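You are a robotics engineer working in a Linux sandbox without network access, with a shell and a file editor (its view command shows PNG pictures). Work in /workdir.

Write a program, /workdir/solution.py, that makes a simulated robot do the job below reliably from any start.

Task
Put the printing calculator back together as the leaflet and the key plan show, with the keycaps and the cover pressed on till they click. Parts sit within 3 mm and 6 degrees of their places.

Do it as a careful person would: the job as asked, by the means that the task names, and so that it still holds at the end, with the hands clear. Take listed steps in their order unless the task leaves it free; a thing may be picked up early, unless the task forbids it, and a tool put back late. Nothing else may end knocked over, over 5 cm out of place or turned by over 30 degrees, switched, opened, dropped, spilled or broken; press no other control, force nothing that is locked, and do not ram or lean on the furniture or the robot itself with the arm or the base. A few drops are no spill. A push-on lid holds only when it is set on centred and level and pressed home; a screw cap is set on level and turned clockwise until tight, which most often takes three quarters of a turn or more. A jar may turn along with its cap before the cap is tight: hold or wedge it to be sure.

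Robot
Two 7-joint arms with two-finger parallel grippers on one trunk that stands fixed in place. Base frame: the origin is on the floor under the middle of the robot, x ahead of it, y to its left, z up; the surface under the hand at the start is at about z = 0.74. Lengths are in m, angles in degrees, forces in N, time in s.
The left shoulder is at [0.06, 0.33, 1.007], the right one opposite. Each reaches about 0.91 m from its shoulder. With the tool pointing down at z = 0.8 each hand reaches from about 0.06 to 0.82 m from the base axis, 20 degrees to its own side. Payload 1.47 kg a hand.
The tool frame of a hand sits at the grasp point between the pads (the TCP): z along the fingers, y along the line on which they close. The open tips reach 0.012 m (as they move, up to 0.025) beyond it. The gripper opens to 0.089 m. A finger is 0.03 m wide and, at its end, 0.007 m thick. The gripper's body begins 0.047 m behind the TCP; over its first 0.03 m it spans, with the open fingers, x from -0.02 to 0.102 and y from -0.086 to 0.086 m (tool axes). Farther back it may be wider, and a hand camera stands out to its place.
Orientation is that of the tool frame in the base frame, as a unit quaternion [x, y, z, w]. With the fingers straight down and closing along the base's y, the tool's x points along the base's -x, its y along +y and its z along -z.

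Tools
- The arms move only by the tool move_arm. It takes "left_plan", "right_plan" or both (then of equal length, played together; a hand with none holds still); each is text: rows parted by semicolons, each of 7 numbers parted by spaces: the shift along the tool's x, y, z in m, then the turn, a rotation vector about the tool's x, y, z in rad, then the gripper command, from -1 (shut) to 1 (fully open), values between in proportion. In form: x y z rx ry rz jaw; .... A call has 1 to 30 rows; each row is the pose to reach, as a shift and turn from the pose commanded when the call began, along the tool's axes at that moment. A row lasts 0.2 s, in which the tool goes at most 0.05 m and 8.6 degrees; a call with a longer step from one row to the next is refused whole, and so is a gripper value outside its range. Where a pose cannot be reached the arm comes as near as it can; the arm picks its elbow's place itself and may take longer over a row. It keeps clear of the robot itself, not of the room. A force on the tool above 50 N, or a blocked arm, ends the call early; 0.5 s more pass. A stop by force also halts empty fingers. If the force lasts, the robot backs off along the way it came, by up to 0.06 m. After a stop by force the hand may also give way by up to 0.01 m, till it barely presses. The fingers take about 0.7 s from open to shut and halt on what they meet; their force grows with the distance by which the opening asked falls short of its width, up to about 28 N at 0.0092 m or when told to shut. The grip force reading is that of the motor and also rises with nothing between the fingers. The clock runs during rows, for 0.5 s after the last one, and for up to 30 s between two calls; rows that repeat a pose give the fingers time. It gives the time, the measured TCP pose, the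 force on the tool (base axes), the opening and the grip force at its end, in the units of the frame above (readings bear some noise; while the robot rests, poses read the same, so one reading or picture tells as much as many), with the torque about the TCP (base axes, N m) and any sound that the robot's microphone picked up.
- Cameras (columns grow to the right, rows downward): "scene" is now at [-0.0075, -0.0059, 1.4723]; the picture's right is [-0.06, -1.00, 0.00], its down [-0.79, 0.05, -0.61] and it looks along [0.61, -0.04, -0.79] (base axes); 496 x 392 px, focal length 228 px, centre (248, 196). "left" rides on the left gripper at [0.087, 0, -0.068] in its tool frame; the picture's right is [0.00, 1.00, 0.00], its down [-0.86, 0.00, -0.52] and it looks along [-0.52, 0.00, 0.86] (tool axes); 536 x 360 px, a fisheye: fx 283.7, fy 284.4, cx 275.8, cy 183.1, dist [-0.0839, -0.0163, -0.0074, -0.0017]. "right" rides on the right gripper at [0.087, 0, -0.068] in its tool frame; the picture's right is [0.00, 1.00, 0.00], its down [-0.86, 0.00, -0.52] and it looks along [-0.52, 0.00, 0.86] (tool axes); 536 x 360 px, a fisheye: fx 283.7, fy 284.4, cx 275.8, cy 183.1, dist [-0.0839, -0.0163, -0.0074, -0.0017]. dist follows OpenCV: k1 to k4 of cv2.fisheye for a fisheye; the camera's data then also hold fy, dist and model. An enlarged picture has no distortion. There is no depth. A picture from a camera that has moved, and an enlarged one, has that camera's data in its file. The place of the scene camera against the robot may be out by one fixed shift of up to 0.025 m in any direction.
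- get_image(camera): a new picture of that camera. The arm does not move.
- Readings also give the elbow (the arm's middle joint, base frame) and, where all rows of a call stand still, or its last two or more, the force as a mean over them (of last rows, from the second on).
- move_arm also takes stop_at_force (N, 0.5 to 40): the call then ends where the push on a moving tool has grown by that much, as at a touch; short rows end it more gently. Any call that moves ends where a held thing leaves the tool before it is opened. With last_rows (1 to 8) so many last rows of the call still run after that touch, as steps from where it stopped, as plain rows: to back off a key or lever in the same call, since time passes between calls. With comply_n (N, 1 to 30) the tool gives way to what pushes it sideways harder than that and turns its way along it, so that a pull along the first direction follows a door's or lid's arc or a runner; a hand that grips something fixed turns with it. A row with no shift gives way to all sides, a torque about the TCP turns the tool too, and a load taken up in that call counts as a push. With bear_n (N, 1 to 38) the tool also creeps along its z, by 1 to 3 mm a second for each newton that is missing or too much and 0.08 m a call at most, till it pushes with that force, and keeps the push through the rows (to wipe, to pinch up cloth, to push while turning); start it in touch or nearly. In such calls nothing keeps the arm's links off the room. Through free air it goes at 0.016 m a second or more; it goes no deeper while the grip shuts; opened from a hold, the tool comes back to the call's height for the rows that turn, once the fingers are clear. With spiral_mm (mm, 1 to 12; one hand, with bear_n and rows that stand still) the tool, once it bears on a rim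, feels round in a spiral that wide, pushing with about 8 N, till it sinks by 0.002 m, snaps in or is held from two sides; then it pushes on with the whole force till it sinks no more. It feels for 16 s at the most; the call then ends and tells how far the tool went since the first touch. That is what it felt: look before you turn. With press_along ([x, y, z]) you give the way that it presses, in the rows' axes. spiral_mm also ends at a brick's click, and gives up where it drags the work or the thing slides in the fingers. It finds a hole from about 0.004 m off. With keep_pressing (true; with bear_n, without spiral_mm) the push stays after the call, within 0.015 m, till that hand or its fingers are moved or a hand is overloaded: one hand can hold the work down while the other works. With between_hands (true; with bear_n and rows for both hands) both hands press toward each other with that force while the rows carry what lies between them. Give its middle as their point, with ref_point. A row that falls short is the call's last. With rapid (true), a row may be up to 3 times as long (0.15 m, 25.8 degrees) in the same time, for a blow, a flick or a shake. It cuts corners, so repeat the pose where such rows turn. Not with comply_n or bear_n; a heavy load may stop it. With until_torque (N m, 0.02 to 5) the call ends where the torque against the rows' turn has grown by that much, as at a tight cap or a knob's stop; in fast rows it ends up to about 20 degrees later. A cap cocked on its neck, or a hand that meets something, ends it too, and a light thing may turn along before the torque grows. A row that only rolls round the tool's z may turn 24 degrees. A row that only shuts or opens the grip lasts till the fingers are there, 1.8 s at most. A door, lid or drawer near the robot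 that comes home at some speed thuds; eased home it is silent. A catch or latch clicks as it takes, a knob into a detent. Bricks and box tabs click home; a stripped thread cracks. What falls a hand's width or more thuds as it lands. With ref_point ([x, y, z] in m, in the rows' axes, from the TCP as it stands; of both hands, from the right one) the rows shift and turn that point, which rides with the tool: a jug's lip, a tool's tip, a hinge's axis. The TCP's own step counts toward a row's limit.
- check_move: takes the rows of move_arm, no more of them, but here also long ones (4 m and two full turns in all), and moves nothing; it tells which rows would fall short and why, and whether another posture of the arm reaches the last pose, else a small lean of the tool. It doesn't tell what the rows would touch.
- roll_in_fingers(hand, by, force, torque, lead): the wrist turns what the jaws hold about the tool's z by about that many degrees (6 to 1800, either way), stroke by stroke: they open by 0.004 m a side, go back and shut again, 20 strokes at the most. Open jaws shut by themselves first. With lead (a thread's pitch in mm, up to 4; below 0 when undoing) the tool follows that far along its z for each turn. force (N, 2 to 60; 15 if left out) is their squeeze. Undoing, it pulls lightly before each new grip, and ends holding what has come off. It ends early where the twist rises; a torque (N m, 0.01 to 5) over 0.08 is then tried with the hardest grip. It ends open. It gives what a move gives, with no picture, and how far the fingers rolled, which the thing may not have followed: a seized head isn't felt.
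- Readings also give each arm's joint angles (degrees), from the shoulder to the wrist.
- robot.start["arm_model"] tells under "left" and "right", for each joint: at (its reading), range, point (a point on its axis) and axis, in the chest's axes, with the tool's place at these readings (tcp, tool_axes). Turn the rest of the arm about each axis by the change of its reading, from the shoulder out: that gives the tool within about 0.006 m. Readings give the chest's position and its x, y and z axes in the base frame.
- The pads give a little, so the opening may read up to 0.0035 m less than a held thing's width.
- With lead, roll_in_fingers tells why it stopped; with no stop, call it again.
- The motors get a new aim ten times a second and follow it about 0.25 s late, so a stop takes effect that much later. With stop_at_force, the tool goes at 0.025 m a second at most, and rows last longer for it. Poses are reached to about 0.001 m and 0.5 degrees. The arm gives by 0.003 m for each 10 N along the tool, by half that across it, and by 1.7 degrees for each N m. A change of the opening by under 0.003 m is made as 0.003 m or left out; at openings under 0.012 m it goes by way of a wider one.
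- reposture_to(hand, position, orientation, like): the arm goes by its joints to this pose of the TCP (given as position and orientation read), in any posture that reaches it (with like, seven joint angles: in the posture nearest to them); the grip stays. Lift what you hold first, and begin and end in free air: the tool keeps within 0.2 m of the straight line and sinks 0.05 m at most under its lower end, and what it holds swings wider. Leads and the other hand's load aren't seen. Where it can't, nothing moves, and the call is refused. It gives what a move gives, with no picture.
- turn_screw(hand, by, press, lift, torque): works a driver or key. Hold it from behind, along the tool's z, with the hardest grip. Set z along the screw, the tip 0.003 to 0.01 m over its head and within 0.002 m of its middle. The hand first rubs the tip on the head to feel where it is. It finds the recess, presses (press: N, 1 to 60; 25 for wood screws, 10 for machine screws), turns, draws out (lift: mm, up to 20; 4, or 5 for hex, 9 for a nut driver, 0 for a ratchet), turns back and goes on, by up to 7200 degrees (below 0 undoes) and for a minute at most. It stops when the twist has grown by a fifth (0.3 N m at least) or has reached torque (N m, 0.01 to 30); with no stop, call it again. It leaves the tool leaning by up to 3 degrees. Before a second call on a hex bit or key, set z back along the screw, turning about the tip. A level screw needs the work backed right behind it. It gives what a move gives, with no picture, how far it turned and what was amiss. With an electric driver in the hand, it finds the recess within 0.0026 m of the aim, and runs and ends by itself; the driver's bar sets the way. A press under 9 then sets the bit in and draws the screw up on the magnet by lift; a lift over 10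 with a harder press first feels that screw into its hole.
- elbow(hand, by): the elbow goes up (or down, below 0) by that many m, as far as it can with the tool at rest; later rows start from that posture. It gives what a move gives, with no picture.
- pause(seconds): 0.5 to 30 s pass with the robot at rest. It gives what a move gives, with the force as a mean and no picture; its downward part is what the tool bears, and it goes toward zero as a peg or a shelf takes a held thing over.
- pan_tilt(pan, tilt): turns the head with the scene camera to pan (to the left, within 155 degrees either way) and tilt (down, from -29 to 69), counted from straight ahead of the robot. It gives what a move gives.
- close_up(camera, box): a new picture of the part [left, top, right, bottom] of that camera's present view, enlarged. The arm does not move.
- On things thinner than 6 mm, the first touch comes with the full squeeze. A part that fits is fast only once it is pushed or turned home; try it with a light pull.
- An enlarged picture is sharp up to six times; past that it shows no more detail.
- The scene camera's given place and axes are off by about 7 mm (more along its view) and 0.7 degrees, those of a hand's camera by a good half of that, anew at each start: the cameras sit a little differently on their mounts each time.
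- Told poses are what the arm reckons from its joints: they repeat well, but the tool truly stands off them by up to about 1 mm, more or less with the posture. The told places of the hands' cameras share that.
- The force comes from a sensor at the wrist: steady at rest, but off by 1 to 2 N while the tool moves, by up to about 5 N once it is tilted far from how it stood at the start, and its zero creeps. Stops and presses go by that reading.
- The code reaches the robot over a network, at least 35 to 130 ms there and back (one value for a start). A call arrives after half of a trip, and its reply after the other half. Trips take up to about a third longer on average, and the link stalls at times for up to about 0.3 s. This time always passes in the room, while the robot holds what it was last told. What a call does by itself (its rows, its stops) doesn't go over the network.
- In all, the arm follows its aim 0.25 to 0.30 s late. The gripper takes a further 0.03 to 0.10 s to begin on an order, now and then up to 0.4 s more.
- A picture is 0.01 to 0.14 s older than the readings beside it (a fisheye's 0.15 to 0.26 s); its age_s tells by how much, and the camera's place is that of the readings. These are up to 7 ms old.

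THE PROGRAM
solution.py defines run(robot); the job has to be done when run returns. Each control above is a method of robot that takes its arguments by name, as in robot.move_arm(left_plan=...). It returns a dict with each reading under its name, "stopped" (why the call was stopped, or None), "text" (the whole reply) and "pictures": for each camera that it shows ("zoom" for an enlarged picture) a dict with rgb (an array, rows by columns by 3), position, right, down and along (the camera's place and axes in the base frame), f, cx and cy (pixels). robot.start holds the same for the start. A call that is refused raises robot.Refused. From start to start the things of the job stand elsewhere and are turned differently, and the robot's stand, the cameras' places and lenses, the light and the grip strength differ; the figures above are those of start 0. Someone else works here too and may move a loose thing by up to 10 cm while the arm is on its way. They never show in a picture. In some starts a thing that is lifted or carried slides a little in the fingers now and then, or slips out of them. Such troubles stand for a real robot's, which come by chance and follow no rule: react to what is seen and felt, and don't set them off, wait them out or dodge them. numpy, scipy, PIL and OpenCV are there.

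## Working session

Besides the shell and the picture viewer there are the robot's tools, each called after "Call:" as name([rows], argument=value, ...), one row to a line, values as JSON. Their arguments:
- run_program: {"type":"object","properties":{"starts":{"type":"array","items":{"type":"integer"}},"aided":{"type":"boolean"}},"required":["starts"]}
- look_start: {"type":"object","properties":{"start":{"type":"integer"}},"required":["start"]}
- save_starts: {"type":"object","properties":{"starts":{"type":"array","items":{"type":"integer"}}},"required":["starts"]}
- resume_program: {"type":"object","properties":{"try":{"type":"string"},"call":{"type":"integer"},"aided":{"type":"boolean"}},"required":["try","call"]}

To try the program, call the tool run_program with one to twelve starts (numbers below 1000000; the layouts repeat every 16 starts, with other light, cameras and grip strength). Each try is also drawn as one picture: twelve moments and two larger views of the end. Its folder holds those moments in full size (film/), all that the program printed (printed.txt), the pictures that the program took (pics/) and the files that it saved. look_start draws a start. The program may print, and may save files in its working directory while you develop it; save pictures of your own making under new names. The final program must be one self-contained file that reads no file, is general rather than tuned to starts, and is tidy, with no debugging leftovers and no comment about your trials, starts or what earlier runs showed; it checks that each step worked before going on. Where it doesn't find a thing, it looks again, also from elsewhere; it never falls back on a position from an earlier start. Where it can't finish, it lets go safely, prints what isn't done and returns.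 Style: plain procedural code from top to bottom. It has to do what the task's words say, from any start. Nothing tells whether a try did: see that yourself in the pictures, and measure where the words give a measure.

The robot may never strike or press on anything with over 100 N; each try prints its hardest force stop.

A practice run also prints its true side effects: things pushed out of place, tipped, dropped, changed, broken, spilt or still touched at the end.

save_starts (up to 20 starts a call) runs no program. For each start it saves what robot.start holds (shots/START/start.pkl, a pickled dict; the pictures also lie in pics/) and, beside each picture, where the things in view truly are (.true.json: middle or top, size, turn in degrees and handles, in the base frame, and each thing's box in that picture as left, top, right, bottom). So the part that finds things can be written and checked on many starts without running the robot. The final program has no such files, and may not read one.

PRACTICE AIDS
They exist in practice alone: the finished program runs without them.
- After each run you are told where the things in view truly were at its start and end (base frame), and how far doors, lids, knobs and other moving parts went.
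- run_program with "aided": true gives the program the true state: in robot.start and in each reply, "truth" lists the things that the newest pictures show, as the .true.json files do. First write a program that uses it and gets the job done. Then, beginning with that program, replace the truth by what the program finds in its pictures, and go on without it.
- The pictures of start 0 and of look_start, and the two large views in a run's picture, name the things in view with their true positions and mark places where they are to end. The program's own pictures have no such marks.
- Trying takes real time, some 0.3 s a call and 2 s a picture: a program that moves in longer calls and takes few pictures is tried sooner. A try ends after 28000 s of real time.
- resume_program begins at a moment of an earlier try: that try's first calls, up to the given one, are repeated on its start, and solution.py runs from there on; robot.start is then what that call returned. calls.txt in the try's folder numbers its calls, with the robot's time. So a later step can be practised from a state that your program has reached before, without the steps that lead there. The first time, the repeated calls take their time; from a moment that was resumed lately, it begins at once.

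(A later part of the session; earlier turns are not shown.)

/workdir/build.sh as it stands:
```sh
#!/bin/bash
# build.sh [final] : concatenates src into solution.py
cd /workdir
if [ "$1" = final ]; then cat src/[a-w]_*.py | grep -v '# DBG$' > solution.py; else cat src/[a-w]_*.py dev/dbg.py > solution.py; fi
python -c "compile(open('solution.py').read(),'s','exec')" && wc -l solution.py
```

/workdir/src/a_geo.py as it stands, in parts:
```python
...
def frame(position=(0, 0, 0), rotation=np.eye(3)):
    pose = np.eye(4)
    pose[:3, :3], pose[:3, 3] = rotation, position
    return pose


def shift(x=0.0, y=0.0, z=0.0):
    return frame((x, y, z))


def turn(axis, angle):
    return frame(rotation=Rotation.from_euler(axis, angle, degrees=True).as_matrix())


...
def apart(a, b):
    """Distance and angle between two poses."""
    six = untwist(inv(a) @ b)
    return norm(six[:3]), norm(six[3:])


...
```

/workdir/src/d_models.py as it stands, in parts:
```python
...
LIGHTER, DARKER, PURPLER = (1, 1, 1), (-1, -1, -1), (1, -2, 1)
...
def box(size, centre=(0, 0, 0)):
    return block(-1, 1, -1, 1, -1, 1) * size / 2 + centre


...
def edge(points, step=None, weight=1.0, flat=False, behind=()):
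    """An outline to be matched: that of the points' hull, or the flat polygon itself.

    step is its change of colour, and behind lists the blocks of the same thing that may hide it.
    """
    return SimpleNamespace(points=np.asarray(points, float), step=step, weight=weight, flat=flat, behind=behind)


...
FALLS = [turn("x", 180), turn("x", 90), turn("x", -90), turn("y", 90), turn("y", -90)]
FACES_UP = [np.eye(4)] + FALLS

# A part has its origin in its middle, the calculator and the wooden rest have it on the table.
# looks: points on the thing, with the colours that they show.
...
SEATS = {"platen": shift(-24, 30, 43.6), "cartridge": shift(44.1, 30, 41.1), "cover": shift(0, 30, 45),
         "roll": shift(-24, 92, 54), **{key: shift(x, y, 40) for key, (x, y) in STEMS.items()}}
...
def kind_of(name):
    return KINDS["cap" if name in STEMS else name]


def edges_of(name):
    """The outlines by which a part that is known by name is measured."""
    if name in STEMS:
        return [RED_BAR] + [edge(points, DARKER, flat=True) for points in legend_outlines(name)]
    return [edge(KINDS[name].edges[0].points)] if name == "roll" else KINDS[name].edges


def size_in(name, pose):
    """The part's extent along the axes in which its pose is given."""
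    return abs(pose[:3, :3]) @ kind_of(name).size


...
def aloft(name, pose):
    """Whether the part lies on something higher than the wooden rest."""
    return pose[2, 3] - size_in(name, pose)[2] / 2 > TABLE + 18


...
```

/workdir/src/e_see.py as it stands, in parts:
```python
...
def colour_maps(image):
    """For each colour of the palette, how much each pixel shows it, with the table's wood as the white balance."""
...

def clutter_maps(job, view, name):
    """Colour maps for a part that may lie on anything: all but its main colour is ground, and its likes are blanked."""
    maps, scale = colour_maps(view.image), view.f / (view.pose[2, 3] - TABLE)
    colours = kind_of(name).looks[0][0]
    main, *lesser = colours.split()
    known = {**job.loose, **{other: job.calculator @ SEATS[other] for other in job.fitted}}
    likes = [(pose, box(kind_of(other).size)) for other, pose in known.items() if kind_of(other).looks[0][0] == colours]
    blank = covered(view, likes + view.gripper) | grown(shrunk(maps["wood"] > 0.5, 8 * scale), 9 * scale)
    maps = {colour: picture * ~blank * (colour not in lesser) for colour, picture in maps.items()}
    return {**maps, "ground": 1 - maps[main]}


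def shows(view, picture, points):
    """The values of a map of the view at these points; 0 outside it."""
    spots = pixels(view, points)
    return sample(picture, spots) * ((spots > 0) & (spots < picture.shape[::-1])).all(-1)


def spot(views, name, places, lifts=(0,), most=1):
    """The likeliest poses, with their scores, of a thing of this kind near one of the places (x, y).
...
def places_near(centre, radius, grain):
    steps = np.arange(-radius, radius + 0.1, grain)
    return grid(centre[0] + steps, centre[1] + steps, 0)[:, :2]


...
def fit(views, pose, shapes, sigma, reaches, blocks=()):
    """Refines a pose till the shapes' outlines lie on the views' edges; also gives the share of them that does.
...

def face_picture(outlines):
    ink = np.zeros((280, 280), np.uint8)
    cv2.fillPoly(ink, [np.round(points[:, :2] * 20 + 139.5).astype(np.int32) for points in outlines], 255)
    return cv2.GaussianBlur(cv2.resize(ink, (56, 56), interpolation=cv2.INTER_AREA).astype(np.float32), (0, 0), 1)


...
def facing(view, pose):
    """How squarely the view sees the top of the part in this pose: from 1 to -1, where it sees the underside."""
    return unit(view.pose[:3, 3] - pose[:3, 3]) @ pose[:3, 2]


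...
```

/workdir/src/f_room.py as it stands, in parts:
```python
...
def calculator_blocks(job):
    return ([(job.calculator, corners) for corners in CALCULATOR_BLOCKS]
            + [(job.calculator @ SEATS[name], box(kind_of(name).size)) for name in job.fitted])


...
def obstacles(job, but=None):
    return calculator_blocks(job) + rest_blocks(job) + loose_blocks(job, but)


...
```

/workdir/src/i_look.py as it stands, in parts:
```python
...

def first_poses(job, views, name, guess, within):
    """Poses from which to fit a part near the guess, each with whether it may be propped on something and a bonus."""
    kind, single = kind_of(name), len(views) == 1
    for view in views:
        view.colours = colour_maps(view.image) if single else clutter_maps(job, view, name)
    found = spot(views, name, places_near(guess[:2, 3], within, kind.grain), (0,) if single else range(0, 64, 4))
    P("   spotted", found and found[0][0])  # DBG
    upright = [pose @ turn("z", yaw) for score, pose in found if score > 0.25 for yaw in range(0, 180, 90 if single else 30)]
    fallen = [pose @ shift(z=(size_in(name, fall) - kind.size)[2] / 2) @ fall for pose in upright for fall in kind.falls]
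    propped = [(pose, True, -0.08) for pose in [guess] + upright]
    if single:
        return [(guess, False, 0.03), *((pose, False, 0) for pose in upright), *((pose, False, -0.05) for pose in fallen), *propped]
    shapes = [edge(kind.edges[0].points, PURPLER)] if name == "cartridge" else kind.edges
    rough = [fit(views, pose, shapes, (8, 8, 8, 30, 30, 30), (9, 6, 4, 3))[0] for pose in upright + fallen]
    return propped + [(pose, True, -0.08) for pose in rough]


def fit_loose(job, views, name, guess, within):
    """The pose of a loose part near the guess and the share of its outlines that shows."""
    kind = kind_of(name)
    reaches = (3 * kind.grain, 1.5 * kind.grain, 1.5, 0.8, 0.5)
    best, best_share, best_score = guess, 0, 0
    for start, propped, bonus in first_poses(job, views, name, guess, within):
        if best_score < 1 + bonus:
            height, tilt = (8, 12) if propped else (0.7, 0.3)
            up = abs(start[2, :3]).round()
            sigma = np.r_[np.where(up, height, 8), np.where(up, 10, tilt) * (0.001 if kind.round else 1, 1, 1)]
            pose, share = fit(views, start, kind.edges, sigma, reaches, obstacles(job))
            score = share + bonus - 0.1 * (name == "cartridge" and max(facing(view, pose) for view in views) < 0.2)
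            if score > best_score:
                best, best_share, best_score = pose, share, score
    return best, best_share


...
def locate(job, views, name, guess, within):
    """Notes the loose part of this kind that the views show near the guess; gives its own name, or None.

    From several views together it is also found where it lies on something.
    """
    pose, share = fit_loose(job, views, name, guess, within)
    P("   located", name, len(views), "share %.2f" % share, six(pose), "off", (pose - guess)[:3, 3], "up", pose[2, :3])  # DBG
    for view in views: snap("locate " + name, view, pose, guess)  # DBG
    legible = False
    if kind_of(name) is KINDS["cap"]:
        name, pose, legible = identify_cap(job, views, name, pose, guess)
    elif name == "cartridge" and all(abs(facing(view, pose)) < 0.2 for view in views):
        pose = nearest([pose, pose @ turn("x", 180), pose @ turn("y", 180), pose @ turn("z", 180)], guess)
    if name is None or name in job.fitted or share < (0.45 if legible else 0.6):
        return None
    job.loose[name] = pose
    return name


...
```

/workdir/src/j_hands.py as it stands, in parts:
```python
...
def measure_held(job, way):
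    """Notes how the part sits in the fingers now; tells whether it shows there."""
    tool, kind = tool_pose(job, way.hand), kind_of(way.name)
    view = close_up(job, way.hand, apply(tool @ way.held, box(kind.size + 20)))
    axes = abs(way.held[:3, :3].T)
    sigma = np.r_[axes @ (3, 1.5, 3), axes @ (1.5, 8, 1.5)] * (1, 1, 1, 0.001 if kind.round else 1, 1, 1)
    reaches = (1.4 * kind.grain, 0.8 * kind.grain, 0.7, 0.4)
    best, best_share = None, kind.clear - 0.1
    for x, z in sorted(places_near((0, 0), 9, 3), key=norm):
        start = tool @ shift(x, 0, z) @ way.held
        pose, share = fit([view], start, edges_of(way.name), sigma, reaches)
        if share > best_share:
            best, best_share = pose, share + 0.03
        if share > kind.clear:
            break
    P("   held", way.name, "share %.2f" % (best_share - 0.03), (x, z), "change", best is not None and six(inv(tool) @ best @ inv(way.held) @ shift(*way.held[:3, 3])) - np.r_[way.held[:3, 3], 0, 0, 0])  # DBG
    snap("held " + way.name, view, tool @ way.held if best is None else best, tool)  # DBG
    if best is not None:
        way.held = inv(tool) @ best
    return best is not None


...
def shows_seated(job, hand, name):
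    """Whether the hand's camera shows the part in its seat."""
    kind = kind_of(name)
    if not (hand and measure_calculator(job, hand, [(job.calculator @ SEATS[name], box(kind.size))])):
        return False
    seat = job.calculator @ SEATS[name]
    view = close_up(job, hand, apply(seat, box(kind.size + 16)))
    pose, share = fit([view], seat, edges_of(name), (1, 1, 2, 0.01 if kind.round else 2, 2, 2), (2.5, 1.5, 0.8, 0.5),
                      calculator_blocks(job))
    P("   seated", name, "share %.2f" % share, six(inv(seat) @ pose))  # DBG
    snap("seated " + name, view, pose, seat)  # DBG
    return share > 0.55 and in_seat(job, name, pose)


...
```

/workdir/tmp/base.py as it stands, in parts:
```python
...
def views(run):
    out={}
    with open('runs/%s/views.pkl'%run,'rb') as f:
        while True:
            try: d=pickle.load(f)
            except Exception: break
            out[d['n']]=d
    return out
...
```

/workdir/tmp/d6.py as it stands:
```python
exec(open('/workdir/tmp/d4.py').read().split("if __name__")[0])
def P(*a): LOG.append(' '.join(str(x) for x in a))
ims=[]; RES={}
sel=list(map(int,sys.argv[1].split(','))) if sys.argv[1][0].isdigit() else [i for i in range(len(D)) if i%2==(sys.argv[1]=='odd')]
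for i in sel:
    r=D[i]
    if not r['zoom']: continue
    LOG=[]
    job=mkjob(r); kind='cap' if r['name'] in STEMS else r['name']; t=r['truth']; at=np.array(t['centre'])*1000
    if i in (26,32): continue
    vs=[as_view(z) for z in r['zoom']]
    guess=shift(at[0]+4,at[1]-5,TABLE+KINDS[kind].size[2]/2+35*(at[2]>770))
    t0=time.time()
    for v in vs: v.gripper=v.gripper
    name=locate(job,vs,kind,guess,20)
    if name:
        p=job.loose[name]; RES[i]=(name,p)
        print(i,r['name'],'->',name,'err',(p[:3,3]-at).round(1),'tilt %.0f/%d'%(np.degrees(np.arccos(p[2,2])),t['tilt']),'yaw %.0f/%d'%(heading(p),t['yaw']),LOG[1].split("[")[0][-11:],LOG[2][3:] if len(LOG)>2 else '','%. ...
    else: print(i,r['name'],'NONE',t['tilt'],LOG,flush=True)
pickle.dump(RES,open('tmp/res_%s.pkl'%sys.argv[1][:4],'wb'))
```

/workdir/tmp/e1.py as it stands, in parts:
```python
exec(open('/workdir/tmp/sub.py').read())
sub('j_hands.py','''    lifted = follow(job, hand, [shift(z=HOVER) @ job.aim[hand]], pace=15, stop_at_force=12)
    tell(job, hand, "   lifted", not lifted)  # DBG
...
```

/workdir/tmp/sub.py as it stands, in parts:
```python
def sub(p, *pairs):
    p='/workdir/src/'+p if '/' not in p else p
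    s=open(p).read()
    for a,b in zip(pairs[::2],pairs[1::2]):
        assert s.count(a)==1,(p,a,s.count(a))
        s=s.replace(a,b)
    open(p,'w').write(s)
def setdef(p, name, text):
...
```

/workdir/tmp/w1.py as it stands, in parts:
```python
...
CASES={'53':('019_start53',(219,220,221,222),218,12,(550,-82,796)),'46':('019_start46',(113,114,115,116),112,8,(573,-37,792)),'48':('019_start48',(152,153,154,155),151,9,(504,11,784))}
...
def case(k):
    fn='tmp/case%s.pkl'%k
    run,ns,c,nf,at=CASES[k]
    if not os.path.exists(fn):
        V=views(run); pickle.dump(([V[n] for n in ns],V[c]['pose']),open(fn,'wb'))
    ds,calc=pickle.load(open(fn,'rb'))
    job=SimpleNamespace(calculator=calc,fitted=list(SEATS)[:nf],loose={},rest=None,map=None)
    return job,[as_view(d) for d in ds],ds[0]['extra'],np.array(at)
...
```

```bash
cd /workdir; cat > tmp/e2.py <<'EOF'
exec(open('/workdir/tmp/sub.py').read())
setdef('i_look.py','first_poses','''
def fit_on_table(job, view, name, guess, within):
    """The pose of a part that lies on the table or the rest near the guess, and the share of its outlines that shows."""
    kind = kind_of(name)
    view.colours = colour_maps(view.image)
    found = spot([view], name, places_near(guess[:2, 3], within, kind.grain))
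    P("   spotted", found and found[0][0])  # DBG
    upright = [pose @ turn("z", yaw) for score, pose in found if score > 0.25 for yaw in (0, 90)]
    fallen = [pose @ shift(z=(size_in(name, fall) - kind.size)[2] / 2) @ fall for pose in upright for fall in kind.falls]
    groups = [([guess], 0.7, 0.3, 0.03), (upright, 0.7, 0.3, 0), (fallen, 0.7, 0.3, -0.05), ([guess] + upright, 8, 12, -0.08)]
    best, best_share, best_score = guess, 0, 0
    for starts, height, tilt, bonus in groups:
        for start in starts if best_score < 1 + bonus else ():
            up = abs(start[2, :3]).round()
            sigma = leeway(name, np.where(up, height, 8), np.where(up, 10, tilt))
            pose, share = fit([view], start, kind.edges, sigma, (3 * kind.grain, 1.5 * kind.grain, 1.5, 0.8, 0.5), obstacles(job))
            score = share + bonus - 0.1 * (name == "cartridge" and facing(view, pose) < 0.2)
            if score > best_score:
                best, best_share, best_score = pose, share, score
    return best, best_share
''')
setdef('i_look.py','fit_loose','''
def fit_anywhere(job, views, name, guess, within):
    """The same for a part that may lie on anything and at any tilt; a single view can only refine the guess."""
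    kind, blocks = kind_of(name), obstacles(job)
    body, *marks = kind.edges
    starts = [guess]
    if len(views) > 1:
        for view in views:
            view.colours = clutter_maps(job, view, name)
        turns = ANY_TURNS if kind.falls is FALLS else [turn("z", yaw) @ fall for yaw in range(0, 180, 30) for fall in FACES_UP[:1] + kind.falls]
        rough = [edge(body.points, PURPLER if name == "cartridge" else None)] + marks * (name != "cartridge")
        for score, pose in spot(views, name, places_near(guess[:2, 3], within, kind.grain), range(0, 64, 4)):
            P("   spotted", score)  # DBG
            starts += [fit(views, pose @ way, rough, leeway(name, 8, 30), (9, 6, 4, 3), blocks)[0] for way in turns if score > 0.25]
    best, best_share, best_score = guess, 0, 0
    for start in starts:
        sigma = leeway(name, 8, 10) if len(views) > 1 else leeway(name, 2, 3)
        pose, share = fit(views, start, [edge(body.points)] + marks, sigma, (2.5, 1.5, 0.8, 0.5), blocks)
        score = share - 0.1 * (name == "cartridge" and max(facing(view, pose) for view in views) < 0.2)
        if score > best_score and all(apart(pose, other)[0] > 10 for other in known_parts(job).values()):
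            best, best_share, best_score = pose, share, score
    return best, best_share
''')
sub('i_look.py','''    pose, share = fit_loose(job, views, name, guess, within)
''','''    if len(views) > 1 or aloft(name, guess):
        pose, share = fit_anywhere(job, views, name, guess, within)
    else:
        pose, share = fit_on_table(job, views[0], name, guess, within)
''','most=2)','most=5)')
sub('e_see.py','''    known = {**job.loose, **{other: job.calculator @ SEATS[other] for other in job.fitted}}
    likes = [(pose, box(kind_of(other).size)) for other, pose in known.items() if kind_of(other).looks[0][0] == colours]
''','''    likes = [(pose, box(kind_of(other).size)) for other, pose in known_parts(job).items()
             if kind_of(other).looks[0][0] == colours]
''','''def clutter_maps(''','''def known_parts(job):
    return {**job.loose, **{name: job.calculator @ SEATS[name] for name in job.fitted}}


def clutter_maps(''','''def face_picture(''','''def leeway(name, along, about):
    """A sigma for fit, with no turn about the axis of a round part."""
    return np.r_[np.ones(3) * along, np.array([0.001 if kind_of(name).round else 1, 1, 1]) * about]


def face_picture(''')
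sub('d_models.py','FACES_UP = [np.eye(4)] + FALLS\n','FACES_UP = [np.eye(4)] + FALLS\nANY_TURNS = [frame(rotation=axes) for axes in Rotation.random(100, 1).as_matrix()]\n')
sub('j_hands.py','''    sigma = np.r_[axes @ (3, 1.5, 3), axes @ (1.5, 8, 1.5)] * (1, 1, 1, 0.001 if kind.round else 1, 1, 1)
''','''    sigma = leeway(way.name, axes @ (3, 1.5, 3), axes @ (1.5, 8, 1.5))
''','''    pose, share = fit([view], seat, edges_of(name), (1, 1, 2, 0.01 if kind.round else 2, 2, 2), (2.5, 1.5, 0.8, 0.5),
                      calculator_blocks(job))
''','''    pose, share = fit([view], seat, edges_of(name), leeway(name, (1, 1, 2), 2), (2.5, 1.5, 0.8, 0.5), calculator_blocks(job))
''')
EOF
python tmp/e2.py; python -c "import scipy; print(scipy.__version__)"
cat > tmp/w3.py <<'EOF'
exec(open('/workdir/tmp/w1.py').read().split("if __name__")[0])
ims=[]
for k in CASES:
    job,vs,guess,at=case(k); t0=time.time()
    name=locate(job,vs,'cap',guess,20)
    print(k,name,name and job.loose[name][:3,3]-at,time.time()-t0)
    if name:
        p=job.loose.pop(name)
        for v in vs:
            job.loose={}
            print('   single',locate(job,[v],name,shift(1,-1,0.5)@p,8))
EOF
(timeout 550 python tmp/d6.py odd > tmp/o1.txt 2>&1 &) ; timeout 200 python tmp/w3.py; timeout 400 python tmp/d6.py even > tmp/o2.txt 2>&1; cat tmp/o1.txt tmp/o2.txt | cut -c1-200
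```

```text
1.16.1
   spotted 0.350009486079216
   located cap 4 share 0.77 [548.87 -83.11 796.47 -69.26  41.65  25.43] off [ 3.87 -1.84 13.97] up [-0.71 -0.68  0.17]
   read 3 0.94 facing [ 0.15  0.28 -0.47  0.52]
53 3 [-1.13 -1.11  0.47] 13.182729244232178
   located 3 1 share 0.95 [549.23 -82.96 797.76 -79.33 -19.21 -49.01] off [-0.64  1.15  0.79] up [ 0.67 -0.72  0.2 ]
   read socket 0.58 facing [-0.18]
   single 3
   located 3 1 share 0.90 [548.93 -83.11 796.28 -79.76 -20.17 -49.25] off [-0.93  1.   -0.69] up [ 0.68 -0.71  0.19]
   read 3 0.79 facing [0.3]
   single 3
   located 3 1 share 0.88 [549.15 -83.82 796.99 -79.92 -20.26 -49.36] off [-0.72  0.29  0.02] up [ 0.68 -0.71  0.19]
   read socket 0.46 facing [-0.46]
   single 3
   located 3 1 share 0.92 [549.24 -82.89 797.44 -79.64 -19.71 -49.19] off [-0.63  1.22  0.47] up [ 0.68 -0.71  0.19]
   read 3 0.94 facing [0.53]
   single 3
   spotted 0.5119420513510704
   located cap 4 share 0.83 [ 574.02  -35.91  792.68   -2.09 -140.92  -42.2 ] off [ 2.61 -0.33 10.18] up [ 0.53  0.5  -0.69]
   read 5 0.85 facing [0.76 0.1  0.85 0.67]
46 5 [1.02 1.09 0.68] 11.554591655731201
   located 5 1 share 0.89 [574.16 -35.84 793.38  -0.45  51.93 -86.12] off [-0.87  1.07  0.2 ] up [-0.5  -0.53  0.68]
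   read 5 0.80 facing [0.76]
   single 5
   located 5 1 share 0.97 [573.72 -35.87 792.77  -0.6   51.92 -85.35] off [-1.3   1.03 -0.41] up [-0.51 -0.53  0.68]
   read . 0.31 facing [0.1]
   single 5
   located 5 1 share 0.77 [574.2  -36.5  793.21  -0.84  51.09 -86.38] off [-0.82  0.41  0.03] up [-0.49 -0.53  0.69]
   read 5 0.84 facing [0.85]
   single 5
   located 5 1 share 0.80 [574.5  -35.35 793.23  -0.3   51.32 -85.46] off [-0.52  1.55  0.05] up [-0.5  -0.52  0.69]
   read 5 0.81 facing [0.67]
   single 5
   spotted 0.759042963385582
   located cap 4 share 0.73 [504.06  13.09 787.23  56.79 -34.53  61.06] off [-0.01  1.76  4.73] up [0.81 0.37 0.46]
   read socket 0.93 facing [-0.49  0.16 -0.55 -0.68]
48 6 [0.06 2.09 3.23] 11.007267951965332
   located 6 1 share 0.95 [ 504.82   12.94  788.47 -115.56   21.91   19.54] off [-0.23  0.85  0.74] up [-0.4  -0.8  -0.45]
   read socket 0.90 facing [-0.49]
   single 6
   located 6 1 share 0.61 [ 503.99   12.33  787.94 -116.23   22.51   18.23] off [-1.06  0.24  0.21] up [-0.38 -0.8  -0.46]
   read 3 0.42 facing [0.16]
   single 6
   located 6 1 share 0.90 [ 503.82   12.96  787.51 -115.91   22.42   17.64] off [-1.24  0.87 -0.22] up [-0.38 -0.8  -0.46]
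   read socket 0.41 facing [-0.54]
   single 6
   located 6 1 share 0.89 [ 504.6    12.78  788.29 -115.67   21.71   18.43] off [-0.46  0.69  0.56] up [-0.38 -0.81 -0.45]
   read socket 0.93 facing [-0.69]
   single 6
1 9 -> 8 err [ 0.1 -0.9  0.6] tilt 179/180 yaw 84/175 share 0.92  read socket 0.99 facing [-1.   -0.83 -0.8  -0.86] 15s
3 5 -> 8 err [ 0.2 -0.5 -0.3] tilt 87/94 yaw -21/0 share 0.79  read 5 0.73 facing [-0.02 -0.61  0.36  0.12] 14s
5 7 -> 7 err [-0.2  0.3  0.1] tilt 90/90 yaw 127/136 share 0.96  read 7 0.94 facing [-0.04  0.39  0.19 -0.51] 14s
7 cartridge -> cartridge err [-0.3  0.1 -0.1] tilt 149/150 yaw -90/-90 share 0.82   20s
11 6 -> 6 err [-0.2 -0.  -0.3] tilt 88/90 yaw -133/-123 share 0.83  read 6 0.96 facing [ 0.03 -0.29  0.61 -0.17] 14s
15 cartridge -> cartridge err [ 0.1  1.1 -0.6] tilt 154/155 yaw 77/-103 share 0.88   21s
17 7 -> 7 err [ 0.3  1.5 -0.3] tilt 77/104 yaw -31/150 share 0.94  read 1 0.45 facing [-0.2  -0.24 -0.69  0.23] 14s
19 8 -> 8 err [-0.2  0.4 -0. ] tilt 89/90 yaw -92/-92 share 0.93  read 00 0.86 facing [ 0.1  -0.07 -0.48  0.53] 15s
21 4 -> 8 err [0.3 0.9 0.7] tilt 178/180 yaw -156/24 share 0.86  read socket 0.98 facing [-0.99 -0.78 -0.8  -0.81] 15s
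23 cartridge -> cartridge err [ 1.  -0.5  0.2] tilt 88/89 yaw -100/80 share 0.81   22s
25 7 -> 7 err [ 0.5 -0.4  0.1] tilt 103/106 yaw -171/-179 share 0.77  read socket 0.75 facing [-0.17 -0.67 -0.23  0.27] 13s
31 cover -> cover err [0.2 0.5 0.6] tilt 17/17 yaw 57/57 share 0.95   7s
33 cover -> cover err [-2.  -1.2 -0.2] tilt 11/10 yaw -91/-91 share 0.94   8s
35 8 -> 7 err [-1.6 -0.9 -0.3] tilt 87/90 yaw -96/124 share 0.76  read 8 0.95 facing [ 0.03 -0.09  0.62 -0.3 ] 14s
37 8 -> 7 err [ 0.3 -0.8 -0.3] tilt 87/90 yaw -114/-125 share 0.70  read 8 0.93 facing [ 0.1  -0.36  0.63 -0.04] 13s
0 8 -> 8 err [-0.3 -0.8  0.2] tilt 172/172 yaw 173/173 share 0.82  read socket 0.97 facing [-0.99 -0.73 -0.83 -0.9 ] 14s
2 4 -> 4 err [ 0.3 -0.2  0.2] tilt 2/0 yaw -82/-82 share 0.87  read 4 0.99 facing [1.   0.82 0.81 0.83] 14s
4 roll -> roll err [-0.1  1.   0.7] tilt 0/168 yaw -7/-7 share 0.88   4s
6 8 -> 7 err [-0.4  0.5  0.1] tilt 91/90 yaw 56/31 share 0.86  read 8 0.96 facing [ 0.03 -0.52  0.01  0.43] 14s
10 8 -> 8 err [0.1 0.9 0.4] tilt 2/0 yaw -122/-122 share 0.94  read 8 0.99 facing [1.   0.83 0.78 0.87] 14s
12 1 -> 6 err [ 0.3 -0.5  0.1] tilt 89/90 yaw 55/120 share 0.96  read 1 0.86 facing [-0.02  0.59 -0.21 -0.3 ] 14s
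16 cover -> cover err [-0.2  0.6  0.7] tilt 19/19 yaw -102/-102 share 0.91   8s
20 9 -> 8 err [-0.1  1.3 -0. ] tilt 76/76 yaw -76/-79 share 1.00  read 8 0.90 facing [ 0.25 -0.06  0.78  0.  ] 15s
30 cartridge -> cartridge err [ 0.3 -0.3  0.6] tilt 92/90 yaw 4/131 share 0.80   22s
34 7 -> 7 err [ 0.1 -0.2 -0. ] tilt 90/90 yaw 100/-107 share 0.84  read 7 0.95 facing [-0.01  0.56 -0.46 -0.12] 15s
36 7 -> 7 err [ 0.2 -1.2 -0.2] tilt 2/0 yaw 69/69 share 0.77  read 7 0.99 facing [1.   0.82 0.77 0.85] 14s
38 9 -> 7 err [ 0.4 -1.1  0.4] tilt 177/180 yaw 4/94 share 0.78  read socket 0.99 facing [-1.   -0.82 -0.76 -0.86] 14s
40 4 -> 4 err [-1.  -0.5  0.4] tilt 180/180 yaw -77/-77 share 0.95  read socket 0.98 facing [-1.   -0.8  -0.79 -0.94] 14s
42 6 -> 4 err [-0.9 -0.1 -0. ] tilt 90/90 yaw -138/-138 share 0.90  read 6 0.79 facing [ 0.08 -0.5  -0.03  0.49] 13s
```

```bash
cd /workdir; ./build.sh; cat tmp/s1.py; cat tmp/log.sh
```

```text
1736 solution.py
import re,sys,glob
for d in sorted(glob.glob('/workdir/runs/%s_start*'%sys.argv[1])):
    L=open(d+'/out.txt').read().split('\n'); out=[]; att={}; 
    for l in L:
        m=re.match(r'===== (\S+) (\d+) ',l)
        if m: att[m[1]]=int(m[2])
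    dropped=[l.split()[1] for l in L if l.startswith('DROPPED')]
    gave={l.split()[2]:' '.join(l.split()[3:]) for l in L if l.startswith('GAVE')}
    print(d[-7:],' '.join('%s%s:%d%s'%(n,'*'*(n in dropped),a,'X' if n in gave else '') for n,a in att.items() if a or n in dropped or n in gave))
    for n,g in gave.items(): print('      ',n,g)
#!/bin/bash
# log.sh run 'from-regex' lines : compact log
awk -v a="$2" '$0~a{f=1} f' /workdir/runs/$1/out.txt | sed -z 's/\n *\[#\([0-9]*\)[^]]*\]/ #\1/g' | sed -E 's/ +/ /g; s/\[ /[/g; s/(snap|thud|click)+/\1/' | grep -v '^ AT' | cut -c1-${4:-170} | head -$3
```

Call:
run_program(starts=[54,55,56,57,58,59,60,61,62,63,64,65])

```text
start 54: the simulator could not run this start; take another

start 55: the program ran to its end; ended at 1237 s after 736 calls; force stops 0; side effects: none; picture: runs/020_start55/film.png
truly, at the start (base frame, m): printing calculator middle [0.515, -0.059, 0.765], turned -94.0 degrees; platen roller middle [0.696, -0.147, 0.748], turned -122.0 degrees; ink cartridge middle [0.592, -0.205, 0.751], turned 81.0 degrees; tally roll middle [0.712, -0.306, 0.764], turned 167.0 degrees; number keycap middle [0.463, 0.064, 0.747], turned 62.0 degrees; number keycap middle [0.507, 0.066, 0.747], turned -137.0 degrees; number keycap middle [0.625, 0.212, 0.747], turned 132.0 degrees; number keycap middle [0.566, 0.234, 0.747], turned -42.0 degrees; number keycap middle [0.705, -0.024, 0.747], turned -104.0 degrees; number keycap middle [0.529, 0.183, 0.747], turned 172.0 degrees; number keycap middle [0.575, 0.179, 0.747], turned 155.0 degrees; number keycap middle [0.557, 0.071, 0.747], turned 71.0 degrees; number keycap middle [0.356, -0.064, 0.747], turned 130.0 degrees; number keycap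 middle [0.458, 0.287, 0.747], turned -84.0 degrees; number keycap middle [0.619, 0.321, 0.747], turned -28.0 degrees; number keycap middle [0.419, 0.113, 0.747], turned -147.0 degrees
truly, at the end (base frame, m): printing calculator middle [0.515, -0.059, 0.765], turned -94.0 degrees; platen roller middle [0.548, -0.036, 0.784], turned -94.0 degrees; ink cartridge middle [0.543, -0.105, 0.781], turned 86.0 degrees; tally roll middle [0.611, -0.042, 0.794], turned -94.0 degrees; number keycap middle [0.47, -0.025, 0.78], turned -94.0 degrees; number keycap middle [0.416, -0.021, 0.78], turned -94.0 degrees; number keycap middle [0.445, 0.004, 0.78], turned -94.0 degrees; number keycap middle [0.497, -0.027, 0.78], turned -93.0 degrees; number keycap middle [0.441, -0.05, 0.78], turned -95.0 degrees; number keycap middle [0.499, 0.0, 0.78], turned -94.0 degrees; number keycap middle [0.414, -0.048, 0.78], turned -94.0 degrees; number keycap middle [0.472, 0.002, 0.78], turned -94.0 degrees; number keycap middle [0.495, -0.054, 0.78], turned -94.0 degrees; number keycap middle [0.443, -0.023, 0.78], turned -94.0 degrees; number keycap middle [0.418, 0.006, 0.78], turned -94.0 degrees; number keycap middle [0.468, -0.052, 0.78], turned -95.0 degrees
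All parts are in their seats.

start 56: the simulator could not run this start; take another

start 57: the program ran to its end; ended at 1218 s after 750 calls; force stops 0; side effects: none; picture: runs/020_start57/film.png
truly, at the start (base frame, m): printing calculator middle [0.484, -0.017, 0.765], turned -82.0 degrees; platen roller middle [0.324, -0.079, 0.748], turned -92.0 degrees; ink cartridge middle [0.527, -0.305, 0.751], turned 119.0 degrees; tally roll middle [0.674, -0.121, 0.764], turned -102.0 degrees; number keycap middle [0.503, 0.215, 0.747], turned -123.0 degrees; number keycap middle [0.324, 0.071, 0.747], turned 38.0 degrees; number keycap middle [0.654, 0.158, 0.747], turned -108.0 degrees; number keycap middle [0.335, 0.117, 0.747], turned -56.0 degrees; number keycap middle [0.394, 0.171, 0.747], turned 104.0 degrees; number keycap middle [0.454, 0.232, 0.747], turned -93.0 degrees; number keycap middle [0.517, 0.396, 0.747], turned 147.0 degrees; number keycap middle [0.427, 0.326, 0.747], turned 98.0 degrees; number keycap middle [0.507, 0.176, 0.747], turned 155.0 degrees; number keycap middle [0.392, 0.13, 0.747], turned -52.0 degrees; number keycap middle [0.567, 0.226, 0.747], turned -162.0 degrees; number keycap middle [0.651, 0.291, 0.747], turned 160.0 degrees
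truly, at the end (base frame, m): printing calculator middle [0.484, -0.017, 0.765], turned -82.0 degrees; platen roller middle [0.512, 0.013, 0.784], turned -83.0 degrees; ink cartridge middle [0.521, -0.056, 0.781], turned -82.0 degrees; tally roll middle [0.573, 0.02, 0.794], turned -82.0 degrees; number keycap middle [0.432, 0.007, 0.78], turned -82.0 degrees; number keycap middle [0.379, 0.0, 0.78], turned -82.0 degrees; number keycap middle [0.402, 0.03, 0.78], turned -82.0 degrees; number keycap middle [0.459, 0.011, 0.78], turned -83.0 degrees; number keycap middle [0.409, -0.023, 0.78], turned -83.0 degrees; number keycap middle [0.456, 0.038, 0.78], turned -82.0 degrees; number keycap middle [0.383, -0.027, 0.78], turned -83.0 degrees; number keycap middle [0.429, 0.034, 0.78], turned -82.0 degrees; number keycap middle [0.463, -0.016, 0.78], turned -82.0 degrees; number keycap middle [0.406, 0.004, 0.78], turned -83.0 degrees; number keycap middle [0.375, 0.027, 0.78], turned -82.0 degrees; number keycap middle [0.436, -0.02, 0.78], turned -82.0 degrees
All parts are in their seats.

start 58: the simulator could not run this start; take another

start 59: the program ran to its end; ended at 905 s after 482 calls; force stops 0; side effects: none; picture: runs/020_start59/film.png
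truly, at the start (base frame, m): printing calculator middle [0.595, -0.05, 0.765], turned -90.0 degrees; platen roller middle [0.405, -0.366, 0.748], turned -62.0 degrees; ink cartridge middle [0.761, -0.196, 0.751], turned 87.0 degrees; tally roll middle [0.474, -0.182, 0.764], turned -5.0 degrees; number keycap middle [0.662, 0.296, 0.747], turned -5.0 degrees; number keycap middle [0.598, 0.257, 0.747], turned -72.0 degrees; number keycap middle [0.666, 0.193, 0.747], turned -13.0 degrees; number keycap middle [0.471, 0.091, 0.747], turned -60.0 degrees; number keycap middle [0.535, 0.16, 0.747], turned -103.0 degrees; number keycap middle [0.431, -0.058, 0.747], turned -120.0 degrees; number keycap middle [0.448, 0.148, 0.747], turned 173.0 degrees; number keycap middle [0.613, 0.072, 0.747], turned 80.0 degrees; number keycap middle [0.559, 0.305, 0.747], turned 8.0 degrees; number keycap middle [0.751, 0.011, 0.747], turned 146.0 degrees; number keycap middle [0.428, -0.007, 0.747], turned -99.0 degrees; number keycap middle [0.485, 0.249, 0.747], turned 179.0 degrees
truly, at the end (base frame, m): printing calculator middle [0.595, -0.05, 0.765], turned -90.0 degrees; platen roller middle [0.396, -0.381, 0.748], turned -61.0 degrees; ink cartridge middle [0.761, -0.196, 0.751], turned 87.0 degrees; tally roll middle [0.474, -0.182, 0.764], turned -5.0 degrees; number keycap middle [0.662, 0.296, 0.747], turned -5.0 degrees; number keycap middle [0.598, 0.257, 0.747], turned -72.0 degrees; number keycap middle [0.666, 0.193, 0.747], turned -13.0 degrees; number keycap middle [0.471, 0.091, 0.747], turned -60.0 degrees; number keycap middle [0.535, 0.16, 0.747], turned -103.0 degrees; number keycap middle [0.431, -0.058, 0.747], turned -120.0 degrees; number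 keycap middle [0.448, 0.148, 0.747], turned 173.0 degrees; number keycap middle [0.613, 0.072, 0.747], turned 80.0 degrees; number keycap middle [0.559, 0.305, 0.747], turned 8.0 degrees; number keycap middle [0.6, 0.14, 0.747], turned 146.0 degrees; number keycap middle [0.428, -0.007, 0.747], turned -99.0 degrees; number keycap middle [0.485, 0.249, 0.747], turned 179.0 degrees
Not fitted: platen, cartridge, cover, roll, 7, 8, 9, 4, 5, 6, 1, 2, 3, 0, 00, .

start 60: the program did not end by itself; ended at 103 s after 82 calls; force stops 0; side effects: none; picture: runs/020_start60/film.png
truly, at the start (base frame, m): printing calculator middle [0.593, -0.074, 0.765], turned -91.0 degrees; platen roller middle [0.772, -0.051, 0.748], turned -92.0 degrees; ink cartridge middle [0.675, -0.261, 0.751], turned -43.0 degrees; tally roll middle [0.755, -0.237, 0.764], turned 131.0 degrees; number keycap middle [0.712, 0.228, 0.747], turned -179.0 degrees; number keycap middle [0.656, 0.216, 0.747], turned -51.0 degrees; number keycap middle [0.689, 0.044, 0.747], turned 46.0 degrees; number keycap middle [0.599, 0.23, 0.747], turned -154.0 degrees; number keycap middle [0.612, 0.156, 0.747], turned 156.0 degrees; number keycap middle [0.532, 0.128, 0.747], turned 2.0 degrees; number keycap middle [0.508, 0.067, 0.747], turned 3.0 degrees; number keycap middle [0.423, 0.288, 0.747], turned 25.0 degrees; number keycap middle [0.439, 0.125, 0.747], turned 151.0 degrees; number keycap middle [0.724, 0.091, 0.747], turned -101.0 degrees; number keycap middle [0.448, 0.078, 0.747], turned -68.0 degrees; number keycap middle [0.593, 0.062, 0.747], turned -126.0 degrees
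truly, at the end (base frame, m): printing calculator middle [0.593, -0.074, 0.765], turned -91.0 degrees; platen roller middle [0.772, -0.051, 0.748], turned -92.0 degrees; ink cartridge middle [0.675, -0.261, 0.751], turned -43.0 degrees; tally roll middle [0.755, -0.237, 0.764], turned 131.0 degrees; number keycap middle [0.712, 0.228, 0.747], turned -179.0 degrees; number keycap middle [0.656, 0.216, 0.747], turned -51.0 degrees; number keycap middle [0.689, 0.044, 0.747], turned 46.0 degrees; number keycap middle [0.599, 0.23, 0.747], turned -154.0 degrees; number keycap middle [0.612, 0.156, 0.747], turned 156.0 degrees; number keycap middle [0.532, 0.128, 0.747], turned 2.0 degrees; number keycap middle [0.508, 0.067, 0.747], turned 3.0 degrees; number keycap middle [0.423, 0.288, 0.747], turned 25.0 degrees; number keycap middle [0.439, 0.125, 0.747], turned 151.0 degrees; number keycap middle [0.724, 0.091, 0.747], turned -101.0 degrees; number keycap middle [0.448, 0.078, 0.747], turned -68.0 degrees; number keycap middle [0.593, 0.062, 0.747], turned -126.0 degrees

start 61: the simulator could not run this start; take another

start 62: the program ran to its end; ended at 1739 s after 1010 calls; force stops 1, the hardest at 50 N; side effects: none; picture: runs/020_start62/film.png
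truly, at the start (base frame, m): printing calculator middle [0.581, -0.058, 0.765], turned -94.0 degrees; platen roller middle [0.58, -0.289, 0.752], turned -154.0 degrees; ink cartridge middle [0.435, -0.205, 0.751], turned 2.0 degrees; tally roll middle [0.712, -0.214, 0.764], turned 13.0 degrees; number keycap middle [0.462, 0.312, 0.747], turned -147.0 degrees; number keycap middle [0.682, 0.343, 0.747], turned -103.0 degrees; number keycap middle [0.478, 0.086, 0.747], turned 37.0 degrees; number keycap middle [0.701, 0.218, 0.747], turned -169.0 degrees; number keycap middle [0.596, 0.067, 0.747], turned 24.0 degrees; number keycap middle [0.464, 0.161, 0.747], turned 168.0 degrees; number keycap middle [0.642, 0.197, 0.747], turned 12.0 degrees; number keycap middle [0.565, 0.281, 0.747], turned -33.0 degrees; number keycap middle [0.612, 0.246, 0.747], turned -145.0 degrees; number keycap middle [0.597, 0.131, 0.747], turned 175.0 degrees; number keycap middle [0.518, 0.262, 0.747], turned 75.0 degrees; number keycap middle [0.522, 0.131, 0.747], turned -160.0 degrees
truly, at the end (base frame, m): printing calculator middle [0.512, -0.082, 0.765], turned -98.0 degrees; platen roller middle [0.547, -0.062, 0.784], turned -98.0 degrees; ink cartridge middle [0.537, -0.131, 0.781], turned 82.0 degrees; tally roll middle [0.609, -0.071, 0.794], turned 82.0 degrees; number keycap middle [0.469, -0.045, 0.78], turned -98.0 degrees; number keycap middle [0.416, -0.038, 0.78], turned -98.0 degrees; number keycap middle [0.446, -0.015, 0.78], turned -98.0 degrees; number keycap middle [0.496, -0.049, 0.78], turned -97.0 degrees; number keycap middle [0.439, -0.068, 0.78], turned -97.0 degrees; number keycap middle [0.499, -0.022, 0.78], turned -98.0 degrees; number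 keycap middle [0.412, -0.065, 0.78], turned -98.0 degrees; number keycap middle [0.473, -0.018, 0.78], turned -98.0 degrees; number keycap middle [0.492, -0.076, 0.78], turned -98.0 degrees; number keycap middle [0.442, -0.042, 0.78], turned -97.0 degrees; number keycap middle [0.419, -0.011, 0.78], turned -98.0 degrees; number keycap middle [0.465, -0.072, 0.78], turned -98.0 degrees
All parts are in their seats.

start 63: the simulator could not run this start; take another

start 64: the simulator could not run this start; take another

start 65: the program ran to its end; ended at 1290 s after 751 calls; force stops 0; side effects: none; picture: runs/020_start65/film.png
truly, at the start (base frame, m): printing calculator middle [0.594, -0.117, 0.765], turned -92.0 degrees; platen roller middle [0.46, -0.278, 0.748], turned 48.0 degrees; ink cartridge middle [0.724, -0.261, 0.751], turned -169.0 degrees; tally roll middle [0.504, -0.488, 0.764], turned 156.0 degrees; number keycap middle [0.704, 0.012, 0.747], turned -15.0 degrees; number keycap middle [0.513, 0.071, 0.747], turned -88.0 degrees; number keycap middle [0.654, 0.326, 0.747], turned 57.0 degrees; number keycap middle [0.567, 0.074, 0.747], turned 33.0 degrees; number keycap middle [0.583, 0.228, 0.747], turned -75.0 degrees; number keycap middle [0.431, -0.079, 0.747], turned 34.0 degrees; number keycap middle [0.648, 0.033, 0.747], turned 87.0 degrees; number keycap middle [0.684, 0.109, 0.747], turned -71.0 degrees; number keycap middle [0.57, 0.119, 0.747], turned -123.0 degrees; number keycap middle [0.621, 0.276, 0.747], turned 169.0 degrees; number keycap middle [0.682, 0.174, 0.747], turned -45.0 degrees; number keycap middle [0.552, 0.164, 0.747], turned -156.0 degrees
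truly, at the end (base frame, m): printing calculator middle [0.594, -0.117, 0.765], turned -92.0 degrees; platen roller middle [0.626, -0.093, 0.784], turned 88.0 degrees; ink cartridge middle [0.624, -0.162, 0.781], turned -92.0 degrees; tally roll middle [0.688, -0.097, 0.794], turned 88.0 degrees; number keycap middle [0.547, -0.085, 0.78], turned -92.0 degrees; number keycap middle [0.493, -0.083, 0.78], turned -92.0 degrees; number keycap middle [0.521, -0.057, 0.78], turned -92.0 degrees; number keycap middle [0.574, -0.086, 0.78], turned -93.0 degrees; number keycap middle [0.519, -0.111, 0.78], turned -92.0 degrees; number keycap middle [0.575, -0.059, 0.78], turned -93.0 degrees; number keycap middle [0.492, -0.109, 0.78], turned -91.0 degrees; number keycap middle [0.548, -0.058, 0.78], turned -92.0 degrees; number keycap middle [0.573, -0.113, 0.78], turned -92.0 degrees; number keycap middle [0.52, -0.084, 0.78], turned -91.0 degrees; number keycap middle [0.494, -0.056, 0.78], turned -91.0 degrees; number keycap middle [0.546, -0.112, 0.78], turned -95.0 degrees
All parts are in their seats.
```

```bash
cd /workdir; free -m; df -h /workdir | tail -1; ps aux --sort=-%mem | head -5 | cut -c1-150; ls runs/020*; ls -la runs/020_start60; cat runs/020_start60/printed.txt | tail -20; tail -5 runs/020_start60/calls.txt | cut -c1-200; tail -12 runs/020_start60/out.txt | cut -c1-200
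```

```text
               total        used        free      shared  buff/cache   available
Mem:            3984         369        3370          13         482        3614
Swap:              0           0           0
/dev/vda        252G  6.3G   75G   8% /
USER       PID %CPU %MEM    VSZ   RSS TTY      STAT START   TIME COMMAND
root         1  0.6  0.3  65728 13972 ?        S<Ll 01:10   2:19 /process_api --firecracker-init --addr 0.0.0.0:2024 --max-ws-buffer-size 32768 --bloc
agent     6830  0.0  0.1   7112  4220 ?        R    06:55   0:00 ps aux --sort=-%mem
agent     6832  0.0  0.0   7696  3376 ?        S    06:55   0:00 cut -c1-150
runs/020_start54:
job.pkl
out.txt
pics
printed.txt
solution.py
views.pkl

runs/020_start55:
calls.txt
film
film.png
job.pkl
out.txt
pics
printed.txt
solution.py
views.pkl

runs/020_start56:
out.txt
pics
printed.txt
solution.py
views.pkl

runs/020_start57:
calls.txt
film
film.png
job.pkl
out.txt
pics
printed.txt
solution.py
views.pkl

runs/020_start58:
out.txt
pics
printed.txt
solution.py
views.pkl

runs/020_start59:
calls.txt
film
film.png
job.pkl
out.txt
pics
printed.txt
solution.py
views.pkl

runs/020_start60:
calls.txt
film
film.png
out.txt
pics
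printed.txt
solution.py

runs/020_start61:
job.pkl
out.txt
pics
printed.txt
solution.py
views.pkl

runs/020_start62:
calls.txt
film
film.png
job.pkl
out.txt
pics
printed.txt
solution.py
views.pkl

runs/020_start63:
out.txt
pics
printed.txt
solution.py
views.pkl

runs/020_start64:
out.txt
pics
printed.txt
solution.py

runs/020_start65:
calls.txt
film
film.png
job.pkl
out.txt
pics
printed.txt
solution.py
views.pkl
total 1344
drwxr-xr-x  4 agent agent    4096 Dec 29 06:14 .
drwxr-xr-x 84 agent agent    4096 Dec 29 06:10 ..
-rw-r--r--  1 agent agent    1656 Jan  1  1970 calls.txt
drwxr-xr-x  2 agent agent    4096 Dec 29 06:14 film
-rw-r--r--  1 agent agent 1262117 Jan  1  1970 film.png
-rw-r--r--  1 agent agent    1082 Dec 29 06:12 out.txt
drwxr-xr-x  2 agent agent    4096 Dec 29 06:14 pics
-rw-r--r--  1 agent agent       0 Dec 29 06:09 printed.txt
-rw-r--r--  1 agent agent   83638 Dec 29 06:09 solution.py
78 102.9 s close_up
79 103.0 s close_up
80 103.1 s close_up
81 103.2 s close_up
82 103.3 s close_up
calibrated left 54 6 [  0.22  -2.01   1.51   0.46  -0.19   0.24 594.3  -73.53 -90.85  -0.06] 1.0916535279821087 [0.58 0.35 0.58 0.39 0.48 0.43]
   calculator found 0.8942115768463074
   calculator found 0.874296435272045
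   calculator found 0.8030050083472454
   calculator found 0.8741092636579573
   calculator found 0.9694835680751174
   calculator found 0.8943661971830986
calibrated right 50 6 [  2.43   4.09  -4.26   0.23   0.34   0.17 595.4  -73.72 -90.9    0.02] 1.1595855744431065 [0.48 0.41 0.44 0.48 0.28 0.47]
   calculator found 0.9267139479905437
scene sees (array([575.34, -82.31, 747.01,  -0.02,   0.08, -91.19]), array([575.11, -82.23, 747.29,  -0.02,   0.14, -91.17]))
scene mount [ -6.2  -10.18  17.68   0.06  -0.15  -0.25]
   calculator found 0.9213483146067416
```

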